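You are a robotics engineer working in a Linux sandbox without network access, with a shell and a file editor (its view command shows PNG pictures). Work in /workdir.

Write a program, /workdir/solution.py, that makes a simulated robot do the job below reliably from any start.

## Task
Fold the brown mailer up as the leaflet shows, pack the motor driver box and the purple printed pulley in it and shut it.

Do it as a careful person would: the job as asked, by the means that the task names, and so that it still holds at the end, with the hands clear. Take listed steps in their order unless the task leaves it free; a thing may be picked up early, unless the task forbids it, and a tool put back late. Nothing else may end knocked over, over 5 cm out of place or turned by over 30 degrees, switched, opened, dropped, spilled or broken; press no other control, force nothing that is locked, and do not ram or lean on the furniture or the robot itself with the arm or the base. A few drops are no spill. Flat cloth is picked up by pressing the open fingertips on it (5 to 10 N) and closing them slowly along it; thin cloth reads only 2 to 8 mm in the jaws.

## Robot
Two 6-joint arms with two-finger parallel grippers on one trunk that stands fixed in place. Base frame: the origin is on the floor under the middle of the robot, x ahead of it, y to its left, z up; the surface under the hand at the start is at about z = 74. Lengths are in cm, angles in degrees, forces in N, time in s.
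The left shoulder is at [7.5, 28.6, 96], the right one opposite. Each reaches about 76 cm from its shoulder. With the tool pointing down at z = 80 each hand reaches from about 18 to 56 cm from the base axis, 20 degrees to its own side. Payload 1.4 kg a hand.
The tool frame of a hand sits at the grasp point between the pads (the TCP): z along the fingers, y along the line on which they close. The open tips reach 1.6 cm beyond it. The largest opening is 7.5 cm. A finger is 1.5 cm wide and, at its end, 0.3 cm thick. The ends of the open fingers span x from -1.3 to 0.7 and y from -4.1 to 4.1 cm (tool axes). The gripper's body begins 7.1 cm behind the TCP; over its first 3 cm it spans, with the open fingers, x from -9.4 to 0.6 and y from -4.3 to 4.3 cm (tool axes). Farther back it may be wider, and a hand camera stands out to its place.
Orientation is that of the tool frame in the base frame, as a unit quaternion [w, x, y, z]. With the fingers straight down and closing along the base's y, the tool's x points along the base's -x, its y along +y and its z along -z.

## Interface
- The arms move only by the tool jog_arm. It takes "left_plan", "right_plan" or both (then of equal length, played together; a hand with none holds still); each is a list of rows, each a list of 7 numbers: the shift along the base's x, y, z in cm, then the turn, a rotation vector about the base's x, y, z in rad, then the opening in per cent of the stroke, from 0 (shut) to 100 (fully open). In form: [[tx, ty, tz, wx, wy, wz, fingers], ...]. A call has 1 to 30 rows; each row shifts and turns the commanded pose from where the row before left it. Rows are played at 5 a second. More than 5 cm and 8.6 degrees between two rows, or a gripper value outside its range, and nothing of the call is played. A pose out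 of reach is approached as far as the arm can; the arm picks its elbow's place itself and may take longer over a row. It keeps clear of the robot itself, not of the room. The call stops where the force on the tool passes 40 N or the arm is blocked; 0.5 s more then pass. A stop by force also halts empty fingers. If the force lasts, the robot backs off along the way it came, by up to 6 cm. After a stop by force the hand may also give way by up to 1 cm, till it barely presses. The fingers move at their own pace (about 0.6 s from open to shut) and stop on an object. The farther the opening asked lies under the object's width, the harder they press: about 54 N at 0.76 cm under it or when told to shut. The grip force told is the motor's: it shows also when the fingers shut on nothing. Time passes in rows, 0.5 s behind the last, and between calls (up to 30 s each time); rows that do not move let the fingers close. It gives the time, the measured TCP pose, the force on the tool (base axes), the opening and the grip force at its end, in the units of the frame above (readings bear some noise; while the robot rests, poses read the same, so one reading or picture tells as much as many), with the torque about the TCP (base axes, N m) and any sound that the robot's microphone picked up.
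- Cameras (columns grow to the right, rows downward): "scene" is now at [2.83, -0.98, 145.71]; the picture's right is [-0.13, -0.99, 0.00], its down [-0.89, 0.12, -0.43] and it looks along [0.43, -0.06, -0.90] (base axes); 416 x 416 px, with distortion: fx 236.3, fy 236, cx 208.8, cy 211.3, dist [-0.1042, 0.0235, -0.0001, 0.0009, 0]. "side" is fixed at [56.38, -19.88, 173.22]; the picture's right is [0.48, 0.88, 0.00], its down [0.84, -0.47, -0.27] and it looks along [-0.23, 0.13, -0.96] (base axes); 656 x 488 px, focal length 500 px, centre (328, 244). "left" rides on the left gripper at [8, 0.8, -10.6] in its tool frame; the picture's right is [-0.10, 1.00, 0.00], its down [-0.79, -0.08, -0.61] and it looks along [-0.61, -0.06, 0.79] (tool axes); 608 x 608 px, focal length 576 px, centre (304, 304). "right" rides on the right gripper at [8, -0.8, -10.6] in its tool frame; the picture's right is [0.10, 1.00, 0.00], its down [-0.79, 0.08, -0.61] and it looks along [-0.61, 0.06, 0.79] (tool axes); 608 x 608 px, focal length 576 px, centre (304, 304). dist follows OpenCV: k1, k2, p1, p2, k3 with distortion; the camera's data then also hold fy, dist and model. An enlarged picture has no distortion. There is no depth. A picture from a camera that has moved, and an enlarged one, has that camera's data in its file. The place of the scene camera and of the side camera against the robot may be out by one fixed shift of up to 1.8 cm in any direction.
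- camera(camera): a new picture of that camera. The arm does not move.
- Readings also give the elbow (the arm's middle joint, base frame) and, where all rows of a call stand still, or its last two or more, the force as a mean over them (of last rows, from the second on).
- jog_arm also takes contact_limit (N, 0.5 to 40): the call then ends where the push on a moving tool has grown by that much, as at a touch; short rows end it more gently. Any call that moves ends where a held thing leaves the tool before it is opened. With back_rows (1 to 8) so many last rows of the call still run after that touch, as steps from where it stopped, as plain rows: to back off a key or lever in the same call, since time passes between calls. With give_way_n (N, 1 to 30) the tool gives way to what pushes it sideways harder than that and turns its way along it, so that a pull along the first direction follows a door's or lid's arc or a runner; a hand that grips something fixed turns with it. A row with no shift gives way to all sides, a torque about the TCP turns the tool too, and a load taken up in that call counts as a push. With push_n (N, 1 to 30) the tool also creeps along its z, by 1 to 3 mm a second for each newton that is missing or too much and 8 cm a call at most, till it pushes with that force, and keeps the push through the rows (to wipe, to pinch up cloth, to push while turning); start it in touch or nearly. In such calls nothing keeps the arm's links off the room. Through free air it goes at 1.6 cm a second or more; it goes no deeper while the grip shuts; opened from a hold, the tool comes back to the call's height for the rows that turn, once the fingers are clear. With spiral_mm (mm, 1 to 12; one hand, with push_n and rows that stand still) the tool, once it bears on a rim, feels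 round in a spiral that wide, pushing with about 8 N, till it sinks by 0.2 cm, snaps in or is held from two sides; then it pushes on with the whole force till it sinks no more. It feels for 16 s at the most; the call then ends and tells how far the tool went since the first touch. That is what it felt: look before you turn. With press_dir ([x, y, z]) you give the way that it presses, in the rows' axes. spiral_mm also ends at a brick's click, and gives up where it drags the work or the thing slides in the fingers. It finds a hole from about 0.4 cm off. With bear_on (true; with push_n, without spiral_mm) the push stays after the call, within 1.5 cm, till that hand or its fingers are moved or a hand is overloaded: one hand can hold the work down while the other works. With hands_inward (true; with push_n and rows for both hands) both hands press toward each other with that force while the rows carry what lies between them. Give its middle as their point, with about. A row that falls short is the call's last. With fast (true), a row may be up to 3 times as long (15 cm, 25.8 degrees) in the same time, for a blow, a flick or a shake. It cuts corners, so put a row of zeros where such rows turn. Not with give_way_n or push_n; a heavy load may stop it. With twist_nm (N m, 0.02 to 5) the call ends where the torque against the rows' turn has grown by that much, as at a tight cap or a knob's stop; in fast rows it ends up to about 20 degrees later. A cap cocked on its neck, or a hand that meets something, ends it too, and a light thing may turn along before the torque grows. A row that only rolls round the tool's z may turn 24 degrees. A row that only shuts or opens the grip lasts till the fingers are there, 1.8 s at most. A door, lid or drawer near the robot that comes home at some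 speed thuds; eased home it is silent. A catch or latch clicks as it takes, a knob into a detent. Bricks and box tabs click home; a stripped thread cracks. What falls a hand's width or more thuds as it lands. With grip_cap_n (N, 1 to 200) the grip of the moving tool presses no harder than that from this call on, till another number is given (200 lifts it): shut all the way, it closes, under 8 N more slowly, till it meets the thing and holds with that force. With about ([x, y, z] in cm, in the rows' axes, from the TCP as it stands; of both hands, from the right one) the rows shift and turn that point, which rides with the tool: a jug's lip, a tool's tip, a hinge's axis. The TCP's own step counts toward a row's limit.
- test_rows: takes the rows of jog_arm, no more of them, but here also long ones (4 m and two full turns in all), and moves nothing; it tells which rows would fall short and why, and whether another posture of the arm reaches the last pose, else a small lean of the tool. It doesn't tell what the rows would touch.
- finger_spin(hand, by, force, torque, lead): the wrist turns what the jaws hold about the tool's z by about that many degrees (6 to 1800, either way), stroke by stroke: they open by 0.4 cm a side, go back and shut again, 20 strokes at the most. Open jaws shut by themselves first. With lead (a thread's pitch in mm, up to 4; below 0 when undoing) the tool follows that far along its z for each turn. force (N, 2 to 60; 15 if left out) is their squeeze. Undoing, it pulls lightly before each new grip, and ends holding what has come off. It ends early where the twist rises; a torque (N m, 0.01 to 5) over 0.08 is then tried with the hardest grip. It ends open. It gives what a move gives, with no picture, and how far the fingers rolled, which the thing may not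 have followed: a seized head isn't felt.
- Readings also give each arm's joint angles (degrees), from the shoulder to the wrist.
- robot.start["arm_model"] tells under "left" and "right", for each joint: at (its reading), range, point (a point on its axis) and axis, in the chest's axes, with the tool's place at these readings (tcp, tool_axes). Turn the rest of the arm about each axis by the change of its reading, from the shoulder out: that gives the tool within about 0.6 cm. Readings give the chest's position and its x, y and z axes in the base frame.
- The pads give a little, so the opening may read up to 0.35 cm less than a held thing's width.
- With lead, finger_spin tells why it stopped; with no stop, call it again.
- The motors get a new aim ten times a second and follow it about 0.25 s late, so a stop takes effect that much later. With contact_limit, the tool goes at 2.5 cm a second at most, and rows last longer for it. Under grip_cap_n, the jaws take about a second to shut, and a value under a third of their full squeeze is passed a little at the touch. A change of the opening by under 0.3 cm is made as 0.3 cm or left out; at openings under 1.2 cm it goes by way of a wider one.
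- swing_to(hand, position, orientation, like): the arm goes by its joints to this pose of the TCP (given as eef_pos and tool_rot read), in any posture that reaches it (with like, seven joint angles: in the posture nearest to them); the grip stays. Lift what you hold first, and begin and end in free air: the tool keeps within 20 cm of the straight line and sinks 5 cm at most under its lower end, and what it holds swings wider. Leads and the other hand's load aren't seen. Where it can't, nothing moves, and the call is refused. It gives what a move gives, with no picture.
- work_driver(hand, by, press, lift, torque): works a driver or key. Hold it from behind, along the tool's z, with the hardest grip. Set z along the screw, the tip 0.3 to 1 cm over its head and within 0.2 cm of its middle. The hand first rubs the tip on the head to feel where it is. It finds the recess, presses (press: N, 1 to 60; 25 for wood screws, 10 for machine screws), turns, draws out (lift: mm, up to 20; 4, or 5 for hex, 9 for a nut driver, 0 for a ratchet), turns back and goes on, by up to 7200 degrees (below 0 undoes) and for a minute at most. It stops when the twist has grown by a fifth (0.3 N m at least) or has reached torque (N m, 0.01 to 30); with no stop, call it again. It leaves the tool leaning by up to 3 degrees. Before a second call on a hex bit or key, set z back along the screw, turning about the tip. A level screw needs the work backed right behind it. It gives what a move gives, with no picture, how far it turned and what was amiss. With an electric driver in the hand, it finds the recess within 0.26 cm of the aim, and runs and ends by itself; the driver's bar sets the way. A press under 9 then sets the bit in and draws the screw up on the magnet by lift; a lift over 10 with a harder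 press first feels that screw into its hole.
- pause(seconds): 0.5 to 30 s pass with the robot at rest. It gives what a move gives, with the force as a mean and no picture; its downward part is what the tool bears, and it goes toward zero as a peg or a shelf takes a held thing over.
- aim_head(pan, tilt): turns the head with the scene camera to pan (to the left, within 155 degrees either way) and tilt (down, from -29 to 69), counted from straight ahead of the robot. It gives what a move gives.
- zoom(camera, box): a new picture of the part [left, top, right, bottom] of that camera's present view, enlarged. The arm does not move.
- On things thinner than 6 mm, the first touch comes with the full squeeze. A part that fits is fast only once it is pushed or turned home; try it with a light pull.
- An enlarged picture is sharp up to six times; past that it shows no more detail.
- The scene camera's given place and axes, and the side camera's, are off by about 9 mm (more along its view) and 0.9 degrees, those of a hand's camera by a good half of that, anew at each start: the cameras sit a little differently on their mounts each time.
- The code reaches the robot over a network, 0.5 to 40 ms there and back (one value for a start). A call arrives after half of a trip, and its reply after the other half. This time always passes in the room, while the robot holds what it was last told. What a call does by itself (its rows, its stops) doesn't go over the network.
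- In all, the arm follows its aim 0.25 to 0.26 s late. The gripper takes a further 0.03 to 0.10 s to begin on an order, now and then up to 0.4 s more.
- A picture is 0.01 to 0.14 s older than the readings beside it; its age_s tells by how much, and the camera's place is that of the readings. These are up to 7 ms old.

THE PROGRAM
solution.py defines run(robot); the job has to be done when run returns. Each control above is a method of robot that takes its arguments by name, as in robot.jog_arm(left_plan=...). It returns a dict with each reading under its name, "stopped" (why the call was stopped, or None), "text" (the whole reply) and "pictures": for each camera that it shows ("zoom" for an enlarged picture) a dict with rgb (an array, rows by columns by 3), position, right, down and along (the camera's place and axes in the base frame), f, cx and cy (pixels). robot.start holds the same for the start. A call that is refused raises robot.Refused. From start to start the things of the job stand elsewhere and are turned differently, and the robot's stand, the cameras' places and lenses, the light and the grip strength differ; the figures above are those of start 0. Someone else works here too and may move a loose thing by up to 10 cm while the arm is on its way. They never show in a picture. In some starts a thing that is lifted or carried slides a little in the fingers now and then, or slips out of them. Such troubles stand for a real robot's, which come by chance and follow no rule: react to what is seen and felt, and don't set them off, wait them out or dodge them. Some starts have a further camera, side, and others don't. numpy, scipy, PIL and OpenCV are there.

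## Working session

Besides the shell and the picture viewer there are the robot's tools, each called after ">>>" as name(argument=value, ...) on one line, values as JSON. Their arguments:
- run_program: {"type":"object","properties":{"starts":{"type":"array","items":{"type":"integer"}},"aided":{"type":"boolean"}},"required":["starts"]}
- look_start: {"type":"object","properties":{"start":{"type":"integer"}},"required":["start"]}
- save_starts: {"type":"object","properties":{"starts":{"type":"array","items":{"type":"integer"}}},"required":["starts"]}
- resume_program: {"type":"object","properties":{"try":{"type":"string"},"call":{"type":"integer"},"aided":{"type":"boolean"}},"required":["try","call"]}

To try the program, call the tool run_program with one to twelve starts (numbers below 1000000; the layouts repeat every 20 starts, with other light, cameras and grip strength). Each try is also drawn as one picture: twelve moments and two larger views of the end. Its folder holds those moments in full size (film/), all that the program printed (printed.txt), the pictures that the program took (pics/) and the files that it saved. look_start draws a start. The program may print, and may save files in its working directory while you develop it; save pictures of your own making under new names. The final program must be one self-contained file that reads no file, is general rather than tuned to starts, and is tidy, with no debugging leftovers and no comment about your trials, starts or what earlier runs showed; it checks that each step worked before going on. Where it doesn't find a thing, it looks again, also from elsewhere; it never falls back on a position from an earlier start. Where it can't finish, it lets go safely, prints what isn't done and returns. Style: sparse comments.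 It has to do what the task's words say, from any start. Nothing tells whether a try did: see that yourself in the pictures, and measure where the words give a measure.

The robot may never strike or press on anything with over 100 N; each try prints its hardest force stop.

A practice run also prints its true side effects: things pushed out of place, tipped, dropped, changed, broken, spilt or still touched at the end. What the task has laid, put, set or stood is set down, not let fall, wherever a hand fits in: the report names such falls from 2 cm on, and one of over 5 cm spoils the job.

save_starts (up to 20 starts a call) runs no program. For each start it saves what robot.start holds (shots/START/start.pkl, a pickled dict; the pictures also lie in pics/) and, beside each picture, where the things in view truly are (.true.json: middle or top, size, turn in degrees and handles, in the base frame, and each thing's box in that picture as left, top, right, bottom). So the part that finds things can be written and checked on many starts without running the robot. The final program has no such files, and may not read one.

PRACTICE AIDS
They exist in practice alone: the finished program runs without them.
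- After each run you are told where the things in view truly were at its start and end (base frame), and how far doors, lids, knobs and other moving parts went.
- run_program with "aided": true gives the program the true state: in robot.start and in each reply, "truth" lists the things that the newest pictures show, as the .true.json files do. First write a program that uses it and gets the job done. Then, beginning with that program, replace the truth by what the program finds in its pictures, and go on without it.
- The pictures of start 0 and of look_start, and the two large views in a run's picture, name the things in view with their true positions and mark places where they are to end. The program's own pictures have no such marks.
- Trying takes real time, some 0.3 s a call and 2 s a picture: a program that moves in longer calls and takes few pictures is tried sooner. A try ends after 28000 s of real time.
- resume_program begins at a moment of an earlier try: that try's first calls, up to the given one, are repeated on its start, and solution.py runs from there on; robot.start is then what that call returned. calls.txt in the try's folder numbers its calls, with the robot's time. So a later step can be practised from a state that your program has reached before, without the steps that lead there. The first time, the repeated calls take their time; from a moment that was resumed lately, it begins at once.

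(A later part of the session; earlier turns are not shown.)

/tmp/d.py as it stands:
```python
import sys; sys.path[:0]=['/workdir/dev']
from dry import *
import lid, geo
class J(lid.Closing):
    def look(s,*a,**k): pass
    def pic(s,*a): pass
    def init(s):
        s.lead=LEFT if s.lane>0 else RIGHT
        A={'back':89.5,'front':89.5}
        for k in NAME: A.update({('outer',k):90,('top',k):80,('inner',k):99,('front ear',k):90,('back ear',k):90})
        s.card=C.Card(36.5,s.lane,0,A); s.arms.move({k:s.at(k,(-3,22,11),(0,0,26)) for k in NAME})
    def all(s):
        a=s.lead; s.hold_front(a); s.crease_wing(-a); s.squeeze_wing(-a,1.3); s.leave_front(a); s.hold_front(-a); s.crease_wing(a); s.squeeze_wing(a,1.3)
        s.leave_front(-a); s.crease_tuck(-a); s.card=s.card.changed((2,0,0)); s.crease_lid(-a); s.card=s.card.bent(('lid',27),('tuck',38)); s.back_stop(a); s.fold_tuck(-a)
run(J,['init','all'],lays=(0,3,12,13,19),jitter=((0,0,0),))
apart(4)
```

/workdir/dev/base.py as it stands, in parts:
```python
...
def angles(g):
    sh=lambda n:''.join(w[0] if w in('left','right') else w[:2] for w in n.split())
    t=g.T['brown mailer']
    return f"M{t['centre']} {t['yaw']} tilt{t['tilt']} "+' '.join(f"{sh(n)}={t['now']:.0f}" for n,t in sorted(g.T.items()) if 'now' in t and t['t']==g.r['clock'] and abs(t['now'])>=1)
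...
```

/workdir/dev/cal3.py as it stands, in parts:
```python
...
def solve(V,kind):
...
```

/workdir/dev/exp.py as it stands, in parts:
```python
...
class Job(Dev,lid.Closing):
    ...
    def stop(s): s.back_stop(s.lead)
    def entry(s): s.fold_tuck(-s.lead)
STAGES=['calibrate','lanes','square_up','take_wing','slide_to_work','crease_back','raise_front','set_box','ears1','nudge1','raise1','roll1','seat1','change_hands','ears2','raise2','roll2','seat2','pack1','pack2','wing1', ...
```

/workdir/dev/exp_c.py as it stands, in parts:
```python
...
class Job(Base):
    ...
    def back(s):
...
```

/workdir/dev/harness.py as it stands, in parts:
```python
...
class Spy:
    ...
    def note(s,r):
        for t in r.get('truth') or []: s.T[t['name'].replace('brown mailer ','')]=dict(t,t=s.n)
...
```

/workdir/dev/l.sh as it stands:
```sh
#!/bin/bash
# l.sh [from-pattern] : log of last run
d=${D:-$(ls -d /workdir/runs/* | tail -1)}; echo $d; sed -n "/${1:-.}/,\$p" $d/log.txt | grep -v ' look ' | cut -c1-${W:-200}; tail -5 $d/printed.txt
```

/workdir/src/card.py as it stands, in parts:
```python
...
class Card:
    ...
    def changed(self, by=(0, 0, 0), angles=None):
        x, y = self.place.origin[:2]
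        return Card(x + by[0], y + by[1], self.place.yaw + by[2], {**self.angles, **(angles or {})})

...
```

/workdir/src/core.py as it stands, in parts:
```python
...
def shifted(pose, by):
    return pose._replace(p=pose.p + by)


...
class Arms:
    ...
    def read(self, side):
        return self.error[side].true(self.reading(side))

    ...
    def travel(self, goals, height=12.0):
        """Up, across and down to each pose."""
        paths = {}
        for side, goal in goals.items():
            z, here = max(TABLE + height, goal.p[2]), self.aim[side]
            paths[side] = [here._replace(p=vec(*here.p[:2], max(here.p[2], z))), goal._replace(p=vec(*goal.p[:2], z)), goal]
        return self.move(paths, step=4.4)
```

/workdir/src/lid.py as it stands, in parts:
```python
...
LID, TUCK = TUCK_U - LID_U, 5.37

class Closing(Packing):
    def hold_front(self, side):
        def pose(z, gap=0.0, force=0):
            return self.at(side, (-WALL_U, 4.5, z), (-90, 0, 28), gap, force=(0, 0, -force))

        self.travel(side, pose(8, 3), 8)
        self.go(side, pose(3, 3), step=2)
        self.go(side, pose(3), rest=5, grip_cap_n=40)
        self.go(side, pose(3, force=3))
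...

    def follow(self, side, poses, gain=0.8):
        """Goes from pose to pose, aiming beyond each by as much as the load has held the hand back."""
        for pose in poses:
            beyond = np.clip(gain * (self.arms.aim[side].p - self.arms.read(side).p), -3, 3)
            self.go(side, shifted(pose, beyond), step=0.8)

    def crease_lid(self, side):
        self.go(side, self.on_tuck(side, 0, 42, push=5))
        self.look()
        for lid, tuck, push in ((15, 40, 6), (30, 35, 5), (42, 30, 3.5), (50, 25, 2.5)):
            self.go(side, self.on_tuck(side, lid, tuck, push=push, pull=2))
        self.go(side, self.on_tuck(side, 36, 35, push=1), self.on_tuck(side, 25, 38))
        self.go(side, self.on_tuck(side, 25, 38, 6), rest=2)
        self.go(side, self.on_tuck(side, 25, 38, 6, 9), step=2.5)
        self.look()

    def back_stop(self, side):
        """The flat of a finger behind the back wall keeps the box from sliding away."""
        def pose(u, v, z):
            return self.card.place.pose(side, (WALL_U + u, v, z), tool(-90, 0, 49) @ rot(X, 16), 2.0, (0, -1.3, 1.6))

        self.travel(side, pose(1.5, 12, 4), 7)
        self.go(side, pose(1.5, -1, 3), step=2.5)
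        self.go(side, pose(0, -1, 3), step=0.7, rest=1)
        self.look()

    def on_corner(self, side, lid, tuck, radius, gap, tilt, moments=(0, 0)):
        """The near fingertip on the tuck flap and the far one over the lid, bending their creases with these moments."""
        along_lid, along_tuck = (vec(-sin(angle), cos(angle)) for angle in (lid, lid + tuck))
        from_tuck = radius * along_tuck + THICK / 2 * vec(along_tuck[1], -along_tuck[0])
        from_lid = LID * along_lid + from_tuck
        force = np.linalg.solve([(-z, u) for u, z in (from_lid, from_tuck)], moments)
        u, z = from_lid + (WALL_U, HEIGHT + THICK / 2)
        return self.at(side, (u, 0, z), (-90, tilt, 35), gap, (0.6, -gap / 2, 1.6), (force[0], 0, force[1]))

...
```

```bash
cd /workdir && cat src/fold.py src/sides.py src/pack.py
```

```text
from job import *

WORK_X = 33.5


class Folding(Job):
    def pressing(self, side, u, v, z=0.0, force=(0, 0, 0), gap=OPEN, place=None):
        return (place or self.card.place).pose(side, (u, v, THICK + z), tool(-90, 0, 35), gap, (0.6, 0, 1.6), force)

    def hold(self, side, u, v, force=16, gap=OPEN):
        """Presses the blank on the table with the open fingertips."""
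        self.travel(side, self.pressing(side, u, v, 2, gap=gap), 8)
        self.go(side, self.pressing(side, u, v, gap=gap), self.pressing(side, u, v, 0, (0, 0, -force), gap), step=1.0)

    def release(self, *sides):
        here = {side: self.arms.read(side)._replace(gap=self.arms.aim[side].gap) for side in sides}
        self.both({side: [pose, shifted(pose, 4 * Z)] for side, pose in here.items()})

    def square_up(self):
        """Drags the blank under both hands till it lies straight and within reach."""
        for _ in range(4):
            self.look()
            place = self.card.place
            goal = Place(np.clip(place.origin[0], 23.5, WORK_X), self.lane, 0)
            way = goal.origin - place.origin
            if abs(place.yaw) < 7 and abs(way[0]) < 1.5 and abs(way[1]) < 4:
                return
            for side in NAME:
                self.hold(side, 6, 11, 10, 3.5)
            paths = {side: [] for side in NAME}
            for side in NAME:
                pull = goal.point(6, 11 * side) - place.point(6, 11 * side)
                pull = 4 * pull / max(np.linalg.norm(pull), 2) * vec(1, side, 1)
                for k in (0.33, 0.67, 1):
                    on_way = Place(*(place.origin + k * way)[:2], (1 - k) * place.yaw)
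                    paths[side].append(self.pressing(side, 6, 11, 0, pull - 10 * Z, 3.5, on_way))
            self.both(paths, step=1.2, turn=3)
            self.card = self.card.changed((*way[:2], -place.yaw))
            self.release(*NAME)
            self.park()
        raise Failed("the blank could not be laid straight")

    def pry_wing(self, push=13):
        """Lifts the wing's edge off the table by the friction of one fingertip."""
        ref = (0, 3, 1.6)

        def pose(out, z, push=0, down=0):
            return self.at(self.lead, (17.7, 13.1 + out, z), (0, 15, 0), 6, ref, (0, -push, -down))

        self.travel(self.lead, pose(1.5, 2), 8)
        self.go(self.lead, pose(1.3, 0, 0, 3), pose(0, 0, push, 3), step=0.6)
        floor, z = self.tip(self.lead, ref)[2], 1.4
        for _ in range(6):
            self.go(self.lead, pose(0, z, push), step=0.4)
            height = self.tip(self.lead, ref)[2] - floor
            if height > 2.6:
                break
            z += np.clip(0.6 * (2.8 - height), 0.3, 0.8)
        self.go(self.lead, pose(1.3, height), step=0.8)

    def on_wing(self, back, lid, base=0.0, wing=38.0, gap=0.0, steep=0.0, out=0.0, card=None):
        """The grip on the right wing when the base, the back wall and the lid slope so against the table."""
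        card = (card or self.card).bent(("base", base), ("back", back + base), ("lid", lid - back), (("wing", self.lead), wing))
        return card.pose(("wing", self.lead), self.lead, (17.8, 10.8, 0), tool(0, 90, -steep), gap, (0, 0, out))

    def pinch_wing(self):
        def pose(v, z, gap, force=None):
            return self.at(self.lead, (17.8, v, z), (0, 42, 0), gap, (0, gap / 2 + 0.3, 1.6), force)

        self.travel(self.lead, pose(14.7, 2, 5), 4)
        self.go(self.lead, pose(14.4, 0.1, 5, (0, 0, -2)), pose(11.5, 0.1, 5, (0, -1, -1)), pose(9.6, 0.3, 4), step=0.8)
        self.go(self.lead, pose(9.4, 0.5, 2), pose(9.2, 0.6, 1), step=1.0, rest=2)
        self.go(self.lead, self.on_wing(0, 0, wing=48), rest=4)

    def take_wing(self):
        self.lead = LEFT if self.lane > 0 else RIGHT
        self.hold(-self.lead, 16.5, 5, 24)
        self.look()
        self.pry_wing()
        self.release(-self.lead)
        self.hold(-self.lead, 2.8, 2, gap=2.5)
        self.look()
        self.pinch_wing()

    def slide_to_work(self):
        side = self.lead
        self.go(side, *(self.on_wing(t, t, wing=e) for t, e in ((15, 45), (30, 42), (48, 40))), self.on_wing(78, 78, steep=22))
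        self.go(side, self.on_wing(45, 45, steep=10), step=2.5)
        self.release(-side)
        self.go(-side, self.pressing(-side, 3, 20, 8), step=4)
        start, goal = self.card, Card(WORK_X, self.lane, 0)
        way = np.r_[(goal.place.origin - start.place.origin)[:2], -start.place.yaw]
        self.go(side, *(self.on_wing(45, 45, steep=10, card=start.changed(way * k)) for k in (0.5, 1)), turn=4)
        self.card = goal
        self.go(side, self.on_wing(33, 33, wing=28, steep=10))
        self.go(side, self.on_wing(33, 33, wing=28, steep=10, gap=4), rest=2)
        self.go(side, self.on_wing(33, 33, wing=28, steep=10, gap=4, out=6), step=2.5)
        self.look()

    def crease_back(self):
        side = self.lead

        def pose(angle, radius, v, behind, angles, force=0.0):
            at = (WALL_U + radius * cos(angle) + behind * sin(angle), v, THICK / 2 + radius * sin(angle) - behind * cos(angle))
            return self.at(side, at, angles, force=(0, 0, -force))

        self.hold(-side, 0, 19)
        self.look()
        rest = self.card.angles["back"]
        self.go(side, pose(rest, 18, 17, 3.5, (0, 50, 20)), step=4)
        self.go(side, pose(rest, 18, 5.2, 3.5, (0, 50, 20)), pose(50, 18.3, 5.2, 2.5, (0, 50, 15)), pose(70, 18.5, 5.2, 1.5, (0, 48, 10)),
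                pose(90, 18, 5.2, 0.7, (0, 45, 0)), step=2.5)
        self.go(side, pose(105, 16, 5, 0.5, (0, 40, 0)), pose(122, 13, 5, 0.3, (0, 38, 0)), step=2)
        self.go(side, pose(130, 11, 5, 0.2, (-45, 20, 15)), pose(134, 8, 4, 0.2, (-90, 0, 20)), pose(137, 5.4, 3, 0.2, (-90, 0, 20)), turn=7.5)
        for angle, force in ((145, 8), (151, 13), (155, 16), (157, 19), (158, 22), (159, 26), (160, 30)):
            self.go(side, pose(angle, 5.4, 3, 0.14, (-90, 0, 20), force), step=1.0, rest=1)
            u, _, z = self.tip(side)
            note("   est", np.degrees(np.arctan2(z - 0.2, u - WALL_U)))
            if np.degrees(np.arctan2(z - 0.2, u - WALL_U)) > 159:
                break
        self.go(side, pose(150, 5.4, 3, 0.14, (-90, 0, 20)), pose(135, 7, 4, 0.5, (-90, 0, 20)), pose(128, 11, 5, 0.5, (-45, 20, 15)),
                pose(115, 15, 5, 1, (0, 40, 0)), pose(95, 17, 5, 2, (0, 42, 0)), pose(80, 18, 5, 3, (0, 45, 0)), pose(80, 18, 17, 3, (0, 45, 0)),
                step=2.5, turn=7.5)
        self.release(-side)
        self.park(-side)
        self.look()

    def on_front(self, side, front, base=0.0, gap=0.0, out=0.0, aside=0.0, force=0.0):
        card = self.card.bent(("base", base), ("front", front))
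        return pushing(side, card.pose("front", side, (-6.7, 5.6, -aside), rot(Y, -90) @ tool(-90, 0, 28), gap, (0, 0, 1.6 + out)), -force * Z)

    def raise_front(self):
        side, other, angles = self.lead, -self.lead, self.card.angles
        back, lid, wing = angles["back"], angles["back"] + angles["lid"], angles["wing", side]

        def grip(back, base=0.0, wing=30.0, **options):
            return self.on_wing(back, back - 3, base, wing, steep=45, **options)

        self.go(side, self.on_wing(back, lid, 0, wing, 6, 45, 7), step=4)
        self.go(side, self.on_wing(back, lid, 0, wing, 6, 45), step=2)
        self.go(side, self.on_wing(back, lid, 0, wing, 0, 45), rest=4)
        self.go(side, grip(66, 15, 35), grip(50, 32, 40), step=2)
        self.look()
        self.travel(other, self.on_front(other, 33, 32, OPEN, 7, 1.2), 18)
        self.go(other, self.on_front(other, 33, 32, OPEN, 0, 1.2), step=2)
        self.go(other, self.on_front(other, 33, 32, 3, 0, 0.5), self.on_front(other, 33, 32), rest=4)
        steps = ((18, 60, 66), (0, 92, 87))
        self.both({other: [self.on_front(other, front, base) for base, front, _ in steps],
                   side: [grip(back, base) for base, _, back in steps]}, turn=5)
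        self.go(other, self.on_front(other, 89, force=6))
        self.look()
        self.go(side, grip(89, wing=0), grip(92, wing=-20))
        self.go(side, grip(87, wing=0))
        self.go(side, grip(87, wing=0, gap=4), rest=2)
        self.go(side, grip(87, wing=0, gap=4, out=7), step=3)
        self.look()
from fold import *

BOX_X = 36.5


class Sides(Folding):
    def steady(self, roll=0.0, force=6):
        """Sets the box on the table, or lifts its far side, with the hand that holds it."""
        side, place = self.holder, self.stand
        pose = carried(self.grip, Pose(place.origin, place.R, 0.0))
        pivot, turn = place.point(0, side * SIDE_V), rot(place.R[:, 0], -side * roll)
        self.go(side, pushing(side, Pose(pivot + turn @ (pose.p - pivot), turn @ pose.R, 0.0), -force * Z), turn=4)

    def set_box(self):
        side = self.holder = -self.lead
        wall = Card(0, 0, 0, {"front": 89})
        pose = wall.pose("front", side, (-6.7, self.tip(side)[1], 0), rot(Y, -90) @ tool(-90, 0, 28))
        self.grip, self.stand = shifted(pose, -TABLE * Z), Place(BOX_X, self.lane, 0)
        self.steady(force=1)
        self.steady()
        self.card = Card(BOX_X, self.lane, 0, self.card.angles)
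        self.look()

    def behind_ear(self, side, wall, angle, angles, shift=(0, 0, 0)):
        ear, u = (wall + " ear", side), WALL_U + 1.7
        frame = self.card.bent((ear, angle)).frame(ear)
        at = self.card.place.local(frame.p + frame.R @ vec(-u if wall == "front" else u, side * (EAR_V + 3.8), -0.5))
        return self.at(side, at * vec(1, side, 1) + shift, angles)

    def sweep_ear(self, side, wall, angles, way):
        def pose(angle, shift=(0, 0, 0)):
            return self.behind_ear(side, wall, angle, angles, shift)

        self.travel(side, pose(way[0], (0, 6, 3)), 7)
        self.go(side, pose(way[0]), step=2.5)
        self.go(side, *map(pose, way[1:-1]), step=2)
        self.go(side, pose(way[-1]), step=1.0, rest=1)
        self.go(side, *(pose(angle) for angle in (120, 85) if angle < way[-1]), pose(70, (0, 3, 4)), step=2.5)

    def ears(self, side):
        self.sweep_ear(side, "back", (0, 58, 8), (-55, -10, 30, 65, 95))
        self.sweep_ear(side, "back", (-90, -28, 31), (25, 70, 105, 135, 170))
        self.sweep_ear(side, "front", (-90, 0, 35), (-25, 10, 45, 80, 110, 135, 166))
        self.go(side, self.at(side, (-1, 24, 9), (0, 45, 15)), step=4, turn=7.5)
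        self.look()

    def nudge_back(self, side):
        def pose(u, v):
            return self.at(side, (u, v, 13), (0, 52, 2))

        self.go(side, pose(0, 20), pose(9.5, 19), pose(9.5, 6), step=3)
        self.go(side, pose(4.6, 6), step=1, rest=1)
        self.go(side, pose(9.5, 6), pose(9.5, 19), pose(0, 22), step=3)
        self.look()

    def beside(self, side, v, z, tilt, pitch, gap=0.0, force=None):
        """Across a side wall; v and z place the inner finger's tip."""
        return self.at(side, (-0.5, v, z), (0, tilt, pitch), gap, (0, -gap / 2, 1.6), force)

    def raise_side(self, side):
        def behind(angle, tilt, pitch):
            return self.beside(side, SIDE_V + 10.8 * cos(angle) + 0.5 * sin(angle), 0.14 + 10.8 * sin(angle) - 0.5 * cos(angle), tilt, pitch)

        self.go(side, self.beside(side, 23.5, 2.5, 52, 5), step=3)
        self.steady(roll=12, force=0)
        self.go(side, self.beside(side, 23, 0.5, 52, 5), self.beside(side, 19.8, 0.5, 52, 5))
        self.steady()
        self.look()
        self.go(side, behind(20, 55, 5), behind(40, 50, 10))
        self.go(side, behind(52, 45, 16), behind(65, 38, 22))
        self.go(side, behind(78, 30, 26), behind(90, 20, 26), step=1.2)
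        self.look()

    def knead(self, side, pose, turn=6.0, rest=0):
        """A move that goes on when the card snaps out of the grip."""
        goals = {side: pose, -side: self.arms.aim[-side]}
        if not self.arms.move(goals, 1.0, turn, rest):
            self.arms.move(goals, 1.0, turn, rest)
        self.go(side, pose)

    def roll_side(self, side):
        """The inner finger rolls the inner wall over and down while the outer finger backs the outer wall."""
        def over(angle, gap):
            return self.beside(side, SIDE_V - 5 * sin(angle) + 0.2 * cos(angle), 6 + 5 * cos(angle) + 0.2 * sin(angle), 20, 26, gap)

        def down(angle, tilt):
            v, z = 8.67 - 4.3 * cos(angle) - 0.14 * sin(angle), 6 - 4.3 * sin(angle)
            return self.beside(side, v, z, tilt, 26, (9.5 - v) / cos(tilt) + (6 - z) * max(0, -sin(tilt)))

        def astride(z, tilt, gap):
            return self.beside(side, 9.47 - gap * cos(tilt) - (6 - z) * sin(tilt), z, tilt, 26, gap)

        self.go(side, over(10, 1), over(35, 5.8), over(60, 5.8), over(85, 5.8), step=0.8)
        self.go(side, down(10, 15), down(30, 5), down(50, -5), step=0.8)
        self.go(side, shifted(down(62, -12), -0.8 * Z), step=0.8, rest=1)
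        z = self.tip(side)[2] - 0.2
        self.go(side, astride(z, -12, 3.0), step=0.8)
        self.knead(side, astride(z + 0.3, -12, 1.25), rest=3)
        self.knead(side, astride(z - 0.6, -5, 1.25), turn=0.8)
        self.knead(side, astride(z - 1.2, 3, 1.25), turn=0.8)
        self.go(side, self.beside(side, 7, 1.8, 0, 26, 4), rest=1)
        self.go(side, self.beside(side, 7, 9, 0, 26, 4), step=3)
        self.look()

    def seat_side(self, side):
        def pose(z, force=0):
            return self.at(side, (-0.8, 8.8, z), (-90, 0, 12), 3.0, force=(0, 0, -force))

        self.go(side, pose(9), step=3, turn=7.5)
        self.go(side, pose(6.3), step=1.5)
        for force in (10, 18):
            self.go(side, pose(6.1, force), step=1.0, rest=1)
        self.go(side, pose(6.3), pose(9))
        self.look()

    def change_hands(self):
        """The free hand takes the box by its finished side wall, and the other lets go of the front wall."""
        side, other = -self.holder, self.holder
        self.go(side, self.beside(side, 7, 9, 0, 26, 4), step=3, turn=7.5)
        self.go(side, self.beside(side, 7, 2.5, 0, 26, 4), step=2)
        self.go(side, self.beside(side, 9, 2.5, 0, 26), rest=5, grip_cap_n=30)
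        self.holder, self.stand = side, self.card.place
        self.grip = relative(self.arms.aim[side], Pose(self.stand.origin, self.stand.R, 0.0))
        here = self.arms.read(other)
        self.go(other, here._replace(gap=0.0))
        self.go(other, here._replace(gap=2.5), rest=2)
        self.go(other, shifted(here._replace(gap=2.5), 9 * Z), step=3)
        self.steady()
        self.go(other, self.at(other, (-2, 22, 10), (-45, 20, 20)), step=4, turn=7.5)
        self.look()
from sides import *

Kind = namedtuple("Kind", "name side length width height")
DRIVER = Kind("motor driver box", LEFT, 8.0, 4.8, 1.8)
PULLEY = Kind("purple printed pulley", RIGHT, 4.9, 4.9, 1.7)
GRASP_Z, GRASP_PITCH = 0.55, 26


class Packing(Sides):
    def let_go_of_box(self):
        side = self.holder
        self.steady(force=0)
        self.arms.grip(side, 3.5, grip_cap_n=200)
        self.go(side, shifted(self.arms.aim[side], 8 * Z), step=3)
        self.go(side, self.at(side, (-3, 22, 12), (0, 0, 20), OPEN), step=4)

    def grasp_for(self, kind, place):
        """The grasp across the thing that leaves the arm most room."""
        side, options = kind.side, []
        for turn in range(0, 360, 180 if kind is DRIVER else 15):
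            pose = Place(*place.origin[:2], place.yaw + turn).pose(side, (0, 0, GRASP_Z), tool(0, 0, GRASP_PITCH), OPEN)
            room = min(joint_room(side, pose), joint_room(side, shifted(pose, 6 * Z)), 10 * stand_room(side, pose))
            options.append((min(room, 12) - 0.03 * abs(joints(side, pose)[0][5]), pose))
        return max(options, key=lambda option: option[0])[1]

    def pick(self, kind):
        side = kind.side
        for _ in range(5):
            pose = self.grasp_for(kind, self.find(kind))
            self.travel(side, shifted(pose, 4 * Z), 8)
            again = self.grasp_for(kind, self.find(kind))
            if np.linalg.norm(again.p - pose.p) > 1.5:
                continue
            self.go(side, again, step=2)
            self.arms.grip(side, 0.0, rest=7, grip_cap_n=14)
            self.go(side, shifted(self.arms.aim[side], 2.5 * Z))
            if abs(self.arms.read(side).gap - kind.width) < 0.7:
                return
            self.arms.grip(side, OPEN, grip_cap_n=200)
        raise Failed(f"the {kind.name} could not be picked up")

    def put(self, kind):
        side, wide = kind.side, kind.width + 0.8

        def pose(u, v, z, gap=0.0):
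            return self.at(side, (u, v, GRASP_Z + z), (0, 0, GRASP_PITCH), gap)

        self.go(side, pose(-1.5, 17, 2.5), step=3, turn=7.5)
        self.look()
        self.go(side, pose(-1.5, 16, 7.8), pose(-0.5, 3.5, 7.8), step=2.5)
        self.go(side, pose(0, 3.5, 2), step=2)
        self.go(side, pose(0, 3.5, 0.1), step=0.6, rest=1)
        self.go(side, pose(0, 3.5, 0.1, wide), rest=2, grip_cap_n=200)
        self.go(side, pose(-1, 3.5, 8, wide), pose(-3, 22, 11, wide), step=3)
        self.look()

    def pack(self, kind):
        self.pick(kind)
        self.put(kind)
```

```bash
cd /workdir && cat dev/geo.py; W=190 dev/l.sh; ls runs/070_start10 runs/070_start10/film | head -40
```

```text
from card import *
from scipy.spatial import ConvexHull
def box(x0,x1,y0,y1,z0,z1): return np.array([(x,y,z) for x in(x0,x1) for y in(y0,y1) for z in(z0,z1)],float)
def cyl(c,r,z0,z1): return np.array([(c[0]+r*cos(a),c[1]+r*sin(a),z) for a in range(0,360,30) for z in(z0,z1)],float)
def parts(side,gap):
    P={}
    for n,s in(('f+',side),('f-',-side)):
        P[n]=np.array([(x,s*(gap/2+y),z) for z,xs,t in((1.6,(-.6,.65),.3),(-5.0,(-6.5,.65),2.1),(-7.1,(-8.4,.65),2.1)) for x in xs for y in(0,t)])
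    P['body']=box(-9.4,.6,-4.5,4.5,-10.1,-7.1); P['motor']=cyl((-4.42,0),3.2,-20,-10.1)
    P['cam']=box(7,11.2,.8*side-2.1,.8*side+2.1,-13.6,-9.4); P['rod']=box(-1,8,-.8,.8,-14,-12.5)
    return P
def faces(V):
    h=ConvexHull(V,qhull_options='QJ'); return V[h.simplices]
def cloud(V,d):
    out=[]
    for a,b,c in faces(V):
        n=int(max(np.linalg.norm(b-a),np.linalg.norm(c-a),np.linalg.norm(c-b))/d)+1
        i,j=np.mgrid[0:n+1,0:n+1].reshape(2,-1); k=i+j<=n
        out.append(a+np.outer(i[k]/n,b-a)+np.outer(j[k]/n,c-a))
    P=np.vstack(out); return P[np.unique((P/d*1.5).round(),axis=0,return_index=True)[1]]
_C={}
def clouds(side,gap):
    k=side,round(gap,1)
    if k not in _C: _C[k]={n:cloud(V,.3 if n[0]=='f' else .7) for n,V in parts(*k).items()}
    return _C[k]
def pname(k): return k if isinstance(k,str) else 'RxL'[k[1]+1]+''.join(w[0] for w in k[0].split()[:-1])+k[0].split()[-1]
def pdist(outline,L):
    a=np.array(outline); b=np.roll(a,-1,0); uv=L[:,None,:2]
    t=np.clip(((uv-a)*(b-a)).sum(2)/(((b-a)**2).sum(1)+1e-9),0,1)
    e=np.linalg.norm(uv-a-t[...,None]*(b-a),axis=2).min(1)*~inside(outline,L)
    return np.hypot(e,np.maximum(np.abs(L[:,2])-THICK/2,0))
def contacts(side,pose,card,near=.35):
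    out=[]
    for n,C in clouds(side,pose.gap).items():
        W=C@pose.R.T+pose.p
        if W[:,2].min()<TABLE+near: out.append(f'{n}/T{W[:,2].min()-TABLE:+.1f}')
        for (k,p),R,t in zip(PANELS.items(),card.R,card.t):
            L=(W-t)@R; m=np.abs(L[:,2])<near+.2
            if not m.any(): continue
            d=pdist(p[3],L[m])
            if d.min()<near:
                hit=d<=d.min()+.03; c=C[m][hit]
                out.append(f"{n}/{pname(k)}"+(f"{d.min():.1f}" if d.min()>.04 else '*')+f"@{1.6-c[:,2].mean():.0f}")
    return ' '.join(out)
def clearance(side,pose,card,skip=(),names=None,cap=3.0):
    """least distance of the hand's parts (not the skipped (part initial, panel) pairs) from card and table"""
    best=(cap,'')
    for n,C in clouds(side,pose.gap).items():
        if names and n[0] not in names: continue
        W=C@pose.R.T+pose.p
        if (n[0],'T') not in skip: best=min(best,(W[:,2].min()-TABLE,n+'/T'))
        for (k,p),R,t in zip(PANELS.items(),card.R,card.t):
            if (n[0],k) in skip: continue
            L=(W-t)@R; o=np.array(p[3]); m=(np.abs(L[:,2])<best[0]+.15)&(L[:,:2]>o.min(0)-best[0]).all(1)&(L[:,:2]<o.max(0)+best[0]).all(1)
            if m.any(): best=min(best,(pdist(p[3],L[m]).min(),n+'/'+pname(k)))
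    return best
def render(card,hands,az,el,size=330,half=17,centre=(2,0,6),txt='',extra=()):
    pl=card.place; R=pl.R@rot(Z,az)@rot(Y,el); look,left,up=R.T; c=pl.point(*centre); k=size/2/half
    im=np.full((size,size,3),235,np.uint8); zb=np.full((size,size),1e9,np.float32)
    def pr(P): d=P-c; return np.c_[size/2-k*d@left,size/2-k*d@up,d@look]
    yy,xx=np.mgrid[:size,:size]
    def poly(P,col,edge=True):
        Q=pr(P); n=sum(np.cross(P[i]-P[0],P[i+1]-P[0]) for i in range(1,len(P)-1)); n=n/(np.linalg.norm(n)+1e-9)
        m=np.zeros((size,size),np.uint8); pts=[(Q[:,:2]*8).round().astype(np.int32)]; cv2.fillPoly(m,pts,1,shift=3)
        if edge: cv2.polylines(m,pts,True,2,1,shift=3)
        co=np.linalg.lstsq(np.c_[Q[:,:2],np.ones(len(Q))],Q[:,2],rcond=None)[0]
        z=np.clip(co[0]*xx+co[1]*yy+co[2],Q[:,2].min(),Q[:,2].max()); w=(m>0)&(z<zb+.02); zb[w]=z[w]
        im[w]=np.array(col)*(.55+.45*abs(n@(look*.6-up*.64+left*.48))); im[w&(m==2)]=(30,40,60)
    poly(np.array([pl.point(u,v,-.05) for u,v in((-17,-35),(32,-35),(32,35),(-17,35))]),(215,215,215),False)
    for o in card.outlines(): poly(o,(110,170,225))
    for side,pose in hands.items():
        for n,V in parts(side,pose.gap).items():
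            for f in faces(V): poly(f@pose.R.T+pose.p,{'f+':(80,190,80),'f-':(200,120,60)}.get(n,(140,140,140)),False)
    for V in extra:
        for f in faces(V): poly(f,(200,80,180),False)
    cv2.putText(im,txt,(3,14),0,.45,(0,0,200),1,cv2.LINE_AA); return im
def sheet(ims,cols,path='/workdir/v/a.png'):
    ims=list(ims)+[ims[0]*0]*(-len(ims)%cols)
    cv2.imwrite(path,np.vstack([np.hstack(ims[i:i+cols]) for i in range(0,len(ims),cols)]))
/workdir/runs/070_start10
nearest checkpoint 0.10000000000000053
resumed after stop 379
381 fold_t104: M40.4,-7.9,-1 back=91 front=90 Lbe=90? Lfe=90? Linner=99? Lwing=91 Louter=90 Ltop=80 lid=14 Rbe=90 Rfe=90? Rinner=99 Rwing=90 Router=90 Rtop=80 tuck=34 r4.4,-0.8 | l -0.3,0.0,
382 fold_t106: lid=24 tuck=38 r4.4,0.0 | l -3.1,0.1,17.4 e0.4,-0.0,0.4 r-1,-1,-0 F7,-6,2 w6.0 f-/tuck*@0
383 fold_t106: lid=32 tuck=48 r4.1,0.0 | l -4.5,0.2,15.5 e0.4,-0.3,0.8 r-1,-1,-0 F5,-4,1 w6.0 f-/tuck*@0
384 fold_t106: lid=35 tuck=58 r4.1,0.1 | l -5.0,0.3,14.0 e0.1,-0.4,1.1 r-2,-0,-1 F0,-1,6 w6.0 f-/tuck*@0
385 fold_t106: M40.5,-8.0,-1 lid=38 tuck=66 r4.1,0.2 | l -5.2,0.5,12.9 e-0.3,-0.4,1.5 r-2,0,-1 F-2,1,5 w6.0 f-/tuck*@0
386 fold_t106: M40.8,-8.0,-1 lid=43 tuck=70 r4.1,0.2 | l -5.7,0.3,11.6 e-0.8,-0.6,1.3 r-2,1,-2 F-3,1,4 w6.0 f-/tuck*@0
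387 fold_t106: M40.9,-8.0,0 lid=48 tuck=74 r4.2,0.2 | l -6.0,0.4,10.4 e-1.5,-0.6,0.8 r-1,2,-2 F-5,3,4 w6.0 f+/lid0.3@0 f-/tuck*@0
388 fold_t108: M41.0,-8.0,-1 tuck=80 r4.1,0.3 | l -5.7,0.3,10.0 e-1.6,-0.5,0.8 r-1,3,-2 F-3,1,4 w5.5 f+/lid*@0 f-/tuck*@0
389 fold_t108: M41.1,-8.0,-1 lid=50 tuck=84 r3.7,0.2 | l -5.3,0.2,9.7 e-1.5,-0.7,0.9 r-1,3,-2 F-3,1,4 w5.1 f+/lid*@0 f-/tuck*@0
391 =entry: M41.1,-8.0,-1 back=91 front=90 Lbe=90? Lfe=90? Linner=99 Lwing=91 Louter=90 Ltop=80 lid=50 Rbe=90 Rfe=90? Rinner=99 Rwing=90 Router=90? Rtop=80 tuck=84 
CK entry call 391 clock 546 real 25
runs/070_start10:
calls.txt
film
film.png
jog.pkl
log.txt
pics
printed.txt
rec.pkl
solution.py
v

runs/070_start10/film:
00_512s.png
01_512s.png
02_512s.png
03_539s.png
04_539s.png
05_539s.png
06_539s.png
07_539s.png
08_539s.png
09_546s.png
10_546s.png
11_546s.png
```

```bash
cd /workdir && python3 - <<'E'
import re
s=open('src/lid.py').read()
a=s.index("    def follow(self"); b=s.index("    def crease_lid")
s=s[:a]+s[b:]
a=s.index("    def on_corner")
s=s[:a]+'''    def astride_lid(self, side, near, gap, tilt, force=(0, 0)):
        """The near fingertip at this u and z, the far one over the lid."""
        return self.at(side, (near[0], 0, near[1]), (-90, tilt, 35), gap, (0.6, -gap / 2, 1.6), (force[0], 0, force[1]))

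    def fold_tuck(self, side):
        """One fingertip folds the tuck flap and leads it into the box, aiming beyond by as much as the load holds it back."""
        lid, tuck = self.card.angles["lid"], self.card.angles["tuck"]
        start = self.astride_lid(side, tuck_point(lid, tuck, 4.6), 7, -18)
        self.travel(side, shifted(start, 2.5 * Z), 18)
        self.go(side, start)
        card, stop, beyond = self.card, self.tip(-side)[0], np.zeros(2)
        for lid, tuck, moment in ((26, 40, 3), (33, 50, 7), (37, 60, 12), (39, 70, 17), (41, 80, 18), (42, 90, 18), (43, 99, 18),
                                  (45, 107, 18), (48, 112, 18), (52, 115, 18), (56, 116, 18), (60, 116, 18), (63, 116, 17), (66, 115, 17)):
            near = tuck_point(lid, tuck, 4.4)
            arms = near - tuck_point(0, 0, -LID), near - tuck_point(lid, tuck, 0)
            force = np.linalg.solve([(-z, u) for u, z in arms], (min(13, 3 * moment), moment))
            give = vec(self.tip(-side)[0] - stop, 0)
            self.go(side, self.astride_lid(side, near + give + beyond, 7, -18, force), step=0.8)
            give = vec(self.tip(-side)[0] - stop, 0)
            miss = near + give + 0.08 * force - self.tip(side, (0.6, -3.5, 1.6))[::2]
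            beyond = np.clip(beyond + 0.6 * miss, -2, 2)
            note("      miss", miss, "beyond", beyond, "give", give[0], "force", force)
        self.card = card.changed(card.place.R[:, 0] * give[0])
        self.beyond = beyond

    def press_home(self, side):
        """The far fingertip takes the lid over and shuts it while the near one lets the tuck flap go."""
        def pose(u, z, gap, tilt, force):
            return self.at(side, (u, 0, z), (-90, tilt, 35), gap, (0.6, gap / 2, 1.6), (force[0], 0, force[1]))

        self.go(side, pose(1.3, 8.0, 5.8, -20, (4, -4)), step=0.8, rest=1)
        self.go(side, pose(1.0, 7.7, 6.3, -10, (1.5, -4)), step=0.8)
        self.go(side, pose(0.6, 7.2, 7.5, 0, (0, -4)), step=0.8)
        self.go(side, pose(0.6, 6.2, 7.5, 5, (0, -5)), step=0.8)
        self.go(side, pose(0.6, 6.2, 7.5, 5, (0, -10)), step=0.8, rest=2)
        self.go(side, pose(0.6, 6.4, 7.5, 5, (0, 0)), pose(0.6, 12, 7.5, 5, (0, 0)))
        self.look()
'''
s=s.replace('''class Closing(Packing):''','''def tuck_point(lid, tuck, radius):
    """The u and z of a point on the tuck flap's outer face."""
    along_lid, along_tuck = (vec(-sin(angle), cos(angle)) for angle in (lid, lid + tuck))
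    return vec(WALL_U, HEIGHT + THICK / 2) + LID * along_lid + radius * along_tuck + THICK / 2 * vec(along_tuck[1], -along_tuck[0])


class Closing(Packing):''')
s=s.replace("self.go(side, pose(0, -1, 3), step=0.7, rest=1)","self.go(side, pose(-0.5, -1, 3), step=0.7, rest=1)")
open('src/lid.py','w').write(s)
s=open('dev/exp.py').read()
s=s.replace("    def entry(s): s.fold_tuck(-s.lead)\n","    def entry(s): s.fold_tuck(-s.lead)\n    def home(s): s.press_home(-s.lead); s.pic('end',0,0,14,('scene','side'))\n").replace("'stop','entry']","'stop','entry','home']")
open('dev/exp.py','w').write(s)
s=open('/tmp/d.py').read().replace("s.fold_tuck(-a)","s.fold_tuck(-a); s.press_home(-a)")
open('/tmp/d.py','w').write(s)
E
python3 /tmp/d.py
```

```text
time 113
squeeze_wing51<all13 joint (4, 0, -1, (-12, 39, 93, 69, 30, -114)) stand 8.5 0
crease_lid75<all14 joint (12, 19, -1, (65, 29, 157, -76, 125, -72)) stand 0.3 0
back_stop86<all14 joint (6, 0, -1, (0, 59, 63, 82, 44, -108)) stand 19.2 0
apart {'crease_wing39<all13': 3.3, 'fold_tuck100<all14': 2.9, 'fold_tuck108<all14': 1.5, 'press_home121<all14': 2.3, 'press_home122<all14': 2.8, 'press_home123<all14': 1.7, 'press_home124<all14': 0.8, 'press_home125<all14': 1.5, 'press_home126<all14': 1.6}
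```

>>> resume_program(try="runs/069_start10", call=379, aided=true)

```text
start 10: the program ran to its end; ended at 561 s after 27 calls; force stops 0; side effects: none; picture: runs/071_start10/film.png
truly, at the start (base frame, cm): brown mailer middle [23.6, -8.5, 74.1], turned -93.0 degrees; motor driver box middle [36.0, 23.1, 74.9], turned -75.0 degrees; brown mailer inside top [24.0, -8.5, 74.3], turned -93.0 degrees; purple printed pulley middle [39.0, -37.5, 74.8], turned -175.0 degrees; brown mailer left outer wall middle [24.1, 3.8, 74.1], turned to -0.0 degrees (shut 90.0, open 0.0); brown mailer left wall top middle [24.3, 7.1, 74.1], turned to 0.0 degrees (shut 90.0, open 0.0); brown mailer left back ear middle [32.3, 2.5, 74.1], turned to 0.0 degrees (shut 90.0, open 0.0); brown mailer right back ear middle [31.3, -20.2, 74.1], turned to 0.0 degrees (shut 90.0, open 0.0); brown mailer left inner wall middle [24.4, 10.3, 74.1], turned to 0.0 degrees (shut 90.0, open 0.0); brown mailer right lid wing middle [39.7, -19.6, 74.1], turned to 0.0 degrees (shut 90.0, open 0.0); brown mailer right inner wall middle [22.7, -27.2, 74.1], turned to 0.0 degrees (shut 90.0, open 0.0); brown mailer right wall top middle [22.9, -24.0, 74.1], turned to 0.0 degrees (shut 90.0, open 0.0); brown mailer left front ear middle [15.9, 3.3, 74.1], turned to -0.0 degrees (shut 90.0, open 0.0); brown mailer right outer wall middle [23.0, -20.7, 74.1], turned to -0.0 degrees (shut 90.0, open 0.0); brown mailer left lid wing middle [40.6, 1.1, 74.1], turned to 0.0 degrees (shut 90.0, open 0.0); brown mailer back wall middle [31.9, -8.8, 74.1], turned to -0.0 degrees (shut 90.0, open 0.0)
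truly, at the end (base frame, cm): brown mailer middle [38.8, -7.6, 74.1], turned -93.0 degrees; motor driver box middle [38.0, -3.6, 75.2], turned -3.0 degrees; brown mailer inside top [39.2, -7.6, 74.3], turned -93.0 degrees; purple printed pulley middle [37.9, -11.5, 75.1], turned -168.0 degrees; brown mailer tuck flap middle [37.9, -7.5, 90.3], turned to 59.8 degrees (shut 90.0, open 0.0); brown mailer back wall middle [44.1, -7.9, 77.1], turned to 90.7 degrees (shut 90.0, open 0.0); brown mailer lid middle [42.3, -7.8, 85.0], turned to 19.9 degrees (shut 90.0, open 0.0); brown mailer left lid wing middle [40.6, 0.5, 84.2], turned to 91.0 degrees (shut 90.0, open 0.0); brown mailer right lid wing middle [39.8, -15.9, 84.2], turned to 90.1 degrees (shut 90.0, open 0.0); brown mailer left back ear middle [42.2, 1.3, 76.9], turned to 89.5 degrees (shut 90.0, open 0.0); brown mailer left wall top middle [39.2, 1.4, 80.1], turned to 80.0 degrees (shut 90.0, open 0.0); brown mailer front wall middle [33.4, -7.3, 77.1], turned to 89.7 degrees (shut 90.0, open 0.0); brown mailer right wall top middle [38.3, -16.6, 80.1], turned to 80.3 degrees (shut 90.0, open 0.0); brown mailer right inner wall middle [38.4, -16.2, 77.3], turned to 98.9 degrees (shut 90.0, open 0.0); brown mailer left inner wall middle [39.2, 1.0, 77.3], turned to 99.2 degrees (shut 90.0, open 0.0); brown mailer left outer wall middle [39.2, 1.7, 77.1], turned to 89.6 degrees (shut 90.0, open 0.0)
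truly, parts that move: brown mailer left outer wall turns from 90 (shut) to 0 (open) degrees: -0 at the start, -0 to 89.6 on the way, 89.6 at the end; brown mailer left wall top turns from 90 (shut) to 0 (open) degrees: 0 at the start, 0 to 80 on the way, 80 at the end; brown mailer left back ear turns from 90 (shut) to 0 (open) degrees: 0 at the start, 0 to 89.5 on the way, 89.5 at the end; brown mailer right back ear turns from 90 (shut) to 0 (open) degrees: 0 at the start, 0 to 0 on the way, 0 at the end; brown mailer left inner wall turns from 90 (shut) to 0 (open) degrees: 0 at the start, 0 to 99.2 on the way, 99.2 at the end; brown mailer right lid wing turns from 90 (shut) to 0 (open) degrees: 0 at the start, 0 to 90.2 on the way, 90.1 at the end; brown mailer right inner wall turns from 90 (shut) to 0 (open) degrees: 0 at the start, 0 to 98.9 on the way, 98.9 at the end; brown mailer right wall top turns from 90 (shut) to 0 (open) degrees: 0 at the start, 0 to 80.3 on the way, 80.3 at the end
```

```bash
cd /workdir && W=190 dev/l.sh
```

```text
/workdir/runs/071_start10
nearest checkpoint 0.10000000000000053
resumed after stop 379
381 fold_t100: M40.4,-7.9,-1 back=91 front=90 Lbe=90? Lfe=90? Linner=99 Lwing=91 Louter=90 Ltop=80 lid=14 Rbe=90? Rfe=90? Rinner=99 Rwing=90 Router=90? Rtop=80 tuck=34 r4.5,-0.9 | l -0.3,0.0
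382 fold_t108: lid=24 tuck=38 r4.2,-0.0 | l -3.0,0.1,17.3 e0.5,-0.1,0.4 r-0,-1,-0 F-2,3,-0 w7.0 f-/tuck*@0
      miss [-0.22 -0.03] beyond [-0.13 -0.02] give 0.0 force [-0.34 -0.6 ]
383 fold_t108: lid=32 tuck=46 r3.9,-0.0 | l -4.4,0.1,15.5 e0.6,-0.3,1.0 r-1,-2,-0 F2,-2,3 w7.0 f-/tuck*@0
      miss [-0.28 -0.19] beyond [-0.3  -0.13] give -9.894910822261238e-05 force [ 0.41 -1.65]
384 fold_t108: lid=36 tuck=56 r3.8,0.0 | l -4.9,0.3,14.0 e0.2,-0.5,1.2 r-2,-1,-1 F2,-3,4 w7.0 f-/tuck*@0
      miss [-0.22 -0.27] beyond [-0.43 -0.29] give -9.894910822261238e-05 force [ 1.8  -2.53]
385 fold_t108: M40.5,-8.0,-2 lid=39 tuck=63 r3.8,0.1 | l -5.2,0.4,13.0 e-0.2,-0.7,1.5 r-2,-0,-1 F-0,1,4 w7.0 f-/tuck*@0
      miss [-0.1  -0.43] beyond [-0.49 -0.55] give -0.001429999850035557 force [ 2.99 -3.06]
386 fold_t108: M40.8,-8.0,-1 lid=44 tuck=67 r3.8,0.1 | l -5.6,0.4,11.8 e-0.4,-0.8,1.4 r-2,0,-1 F1,-3,4 w7.1 f-/tuck*@0
      miss [ 0.37 -0.27] beyond [-0.27 -0.71] give 0.24921866958614913 force [ 3.16 -2.87]
387 fold_t108: M41.0,-8.0,-1 lid=51 tuck=70 r3.8,0.2 | l -6.1,0.4,10.3 e-1.5,-0.7,0.7 r-1,2,-2 F-5,3,3 w7.1 f-/tuck*@0
      miss [1.16 0.43] beyond [ 0.43 -0.46] give 0.4130641519161351 force [ 3.11 -2.7 ]
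388 fold_t108: M41.3,-7.9,-1 tuck=83 r3.7,0.2 | l -5.6,0.4,9.6 e-1.9,-0.6,0.3 r-1,3,-2 F-7,2,4 w7.1 f-/tuck*@0
      miss [1.05 0.5 ] beyond [ 1.06 -0.15] give 0.7323147168802349 force [ 3.15 -2.62]
389 fold_t108: M41.5,-7.8,-2 lid=48 tuck=104 r3.9,0.1 | l -4.3,0.3,9.2 e-1.9,-0.5,0.3 r-1,3,-2 F-5,1,3 w7.1 f-/tuck*@0
      miss [0.16 0.13] beyond [ 1.16 -0.07] give 0.8782354505867369 force [ 3.28 -2.54]
390 fold_t108: tuck=116 r4.0,0.1 | l -3.6,0.3,9.0 e-1.7,-0.6,0.5 r-1,3,-2 F-2,-1,3 w7.1 f-/tuck*@0
      miss [-0.36 -0.27] beyond [ 0.94 -0.24] give 0.9290150361749658 force [ 3.47 -2.42]
391 fold_t108: M41.6,-7.8,-2 tuck=124 r4.8,-0.1 | l -3.3,0.1,8.3 e-1.4,-0.6,0.5 r-1,3,-2 F-1,-2,3 w7.1 f-/tuck*@0
      miss [-0.66 -0.29] beyond [ 0.55 -0.41] give 0.9425523983365434 force [ 3.69 -2.21]
392 fold_t108: M41.3,-7.9,-2 lid=24 tuck=70 r3.7,7.6 | l -2.1,0.4,7.6 e-0.4,-0.4,0.6 r-0,1,-1 F-1,-1,3 w7.0 f-/tuck0.1@5 body/tuck*@9
      miss [-1.83 -0.22] beyond [-0.55 -0.54] give 0.6822070826267197 force [ 3.85 -1.97]
393 fold_t108: M41.2,-7.9,-2 lid=29 tuck=75 r4.5,7.1 | l -2.5,0.3,7.0 e0.3,-0.3,0.7 r-1,-1,-1 F0,-1,2 w7.0 f-/tuck*@5 body/tuck*@9
      miss [-1.41 -0.27] beyond [-1.39 -0.71] give 0.6708791361363664 force [ 3.98 -1.7 ]
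394 fold_t108: lid=36 r5.4,6.7 | l -3.5,0.3,6.2 e0.2,-0.3,0.5 r0,-1,-0 F2,-1,2 w7.0 f+/lid*@1 f-/tuck*@5
      miss [-0.45  0.01] beyond [-1.66 -0.7 ] give 0.670954213575091 force [ 3.84 -1.48]
395 fold_t108: r5.5,6.6 | l -3.6,0.2,6.1 e0.4,-0.3,0.7 r-0,-1,-0 F-1,-1,4 w7.0 f+/lid*@1 f-/tuck*@5
      miss [-0.48 -0.3 ] beyond [-1.95 -0.88] give 0.6932349970071083 force [ 3.89 -1.27]
396 =entry: M41.2,-7.9,-2 back=90 front=90 Lbe=90? Lfe=90? Linner=99 Lwing=91 Louter=90 Ltop=80 lid=37 Rbe=90? Rfe=90? Rinner=99 Rwing=90 Router=90? Rtop=80 tuck=75 
CK entry call 396 clock 551 real 32
397 press_121: lid=28 tuck=86 | l 0.5,-0.1,8.2 e0.9,-1.1,1.9 r-2,-3,-1 F-2,0,3 w5.8 f+/lid*@4 f+/tuck0.1@8 f-/tuck0.2@5
398 press_122: M40.8,-7.8,-3 lid=24 tuck=81 | l 0.4,-0.3,8.7 e2.2,-1.0,2.8 r-3,-6,-0 F3,-2,4 w6.2 f+/lid*@2 f-/tuck*@5 body/tuck0.3@9
399 press_123: M40.5,-7.8,-4 tuck=70 | l -0.5,-0.6,8.7 e2.7,-1.2,3.0 r-3,-8,-1 F-1,2,6 w7.5 f+/lid*@1 f-/tuck0.1@5 body/lid0.2@9 body/tuck0.1@9
400 press_124: | l -0.1,-0.5,8.9 e3.1,-1.3,4.2 r-4,-9,-1 F-7,6,10 w7.5 f+/lid*@1 f-/tuck*@5 body/lid0.1@9 body/tuck*@9
401 press_125: M40.4,-7.8,-4 | l -0.2,-0.7,8.8 e3.8,-2.9,6.1 r-7,-10,-2 F-5,4,16 w7.5 f+/lid*@1 f-/tuck0.1@5 body/lid*@9 body/tuck*@9
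402 press_126: M38.8,-7.6,-3 lid=20 tuck=60 | l -0.5,-0.4,12.2 e0.3,0.4,-0.4 r1,-1,-0 F3,-1,-1 w7.5 f+/lid*@0 f-/tuck0.2@3
406 =home: M38.8,-7.6,-3 back=91 front=90 Lbe=90 Lfe=90? Linner=99 Lwing=91 Louter=90 Ltop=80 lid=20 Rbe=90? Rfe=90? Rinner=99 Rwing=90 Router=90? Rtop=80 tuck=60 
CK home call 406 clock 561 real 24
```

```bash
cd /workdir && python3 - <<'E'
s=open('src/lid.py').read()
a=s.index("        for lid, tuck, moment in ((26, 40, 3)"); b=s.index("        self.card = card.changed(card.place.R[:, 0] * give[0])")
s=s[:a]+'''        for lid, tuck, moment, gap in ((26, 40, 3, 7), (33, 50, 7, 7), (37, 60, 12, 7), (39, 70, 17, 7), (41, 80, 19, 7), (42, 90, 20, 7),
                                       (43, 99, 20, 6.5), (45, 106, 20, 5.6), (48, 111, 19, 4.9), (52, 113, 18, 4.9), (56, 114, 18, 4.9),
                                       (60, 114, 18, 4.9), (63, 114, 17, 4.9), (66, 113, 17, 4.9)):
            near = tuck_point(lid, tuck, 4.3)
            arms = near - tuck_point(0, 0, -LID), near - tuck_point(lid, tuck, 0)
            force = np.linalg.solve([(-z, u) for u, z in arms], (min(15, 3 * moment), moment))
            give = vec(self.tip(-side)[0] - stop, 0)
            self.go(side, self.astride_lid(side, near + give + beyond, gap, min(-16, 32 - lid), force), step=0.8)
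            give = vec(self.tip(-side)[0] - stop, 0)
            miss = near + give + 0.05 * force - self.tip(side, (0.6, -gap / 2, 1.6))[::2]
            beyond = np.clip(beyond + 0.5 * miss, -2, 2)
            note("      miss", miss, "beyond", beyond, "give", round(give[0], 1), "force", force)
'''+s[b:]
s=s.replace("tuck_point(lid, tuck, 4.6), 7, -18)","tuck_point(lid, tuck, 4.7), 7, -16)")
open('src/lid.py','w').write(s)
s=open('dev/exp.py').read()
s=s.replace("'stop','entry','home']","'stop','entry']")
open('dev/exp.py','w').write(s)
E
python3 /tmp/d.py
```

```text
time 113
squeeze_wing51<all13 joint (4, 0, -1, (-12, 39, 93, 69, 30, -114)) stand 8.5 0
crease_lid75<all14 joint (12, 19, -1, (65, 29, 157, -76, 125, -72)) stand 0.3 0
back_stop86<all14 joint (6, 0, -1, (0, 59, 63, 82, 44, -108)) stand 19.2 0
apart {'crease_wing39<all13': 3.3, 'fold_tuck100<all14': 2.8, 'fold_tuck109<all14': 1.9, 'press_home122<all14': 2.3, 'press_home123<all14': 2.8, 'press_home124<all14': 1.7, 'press_home125<all14': 0.8, 'press_home126<all14': 1.5, 'press_home127<all14': 1.6}
```

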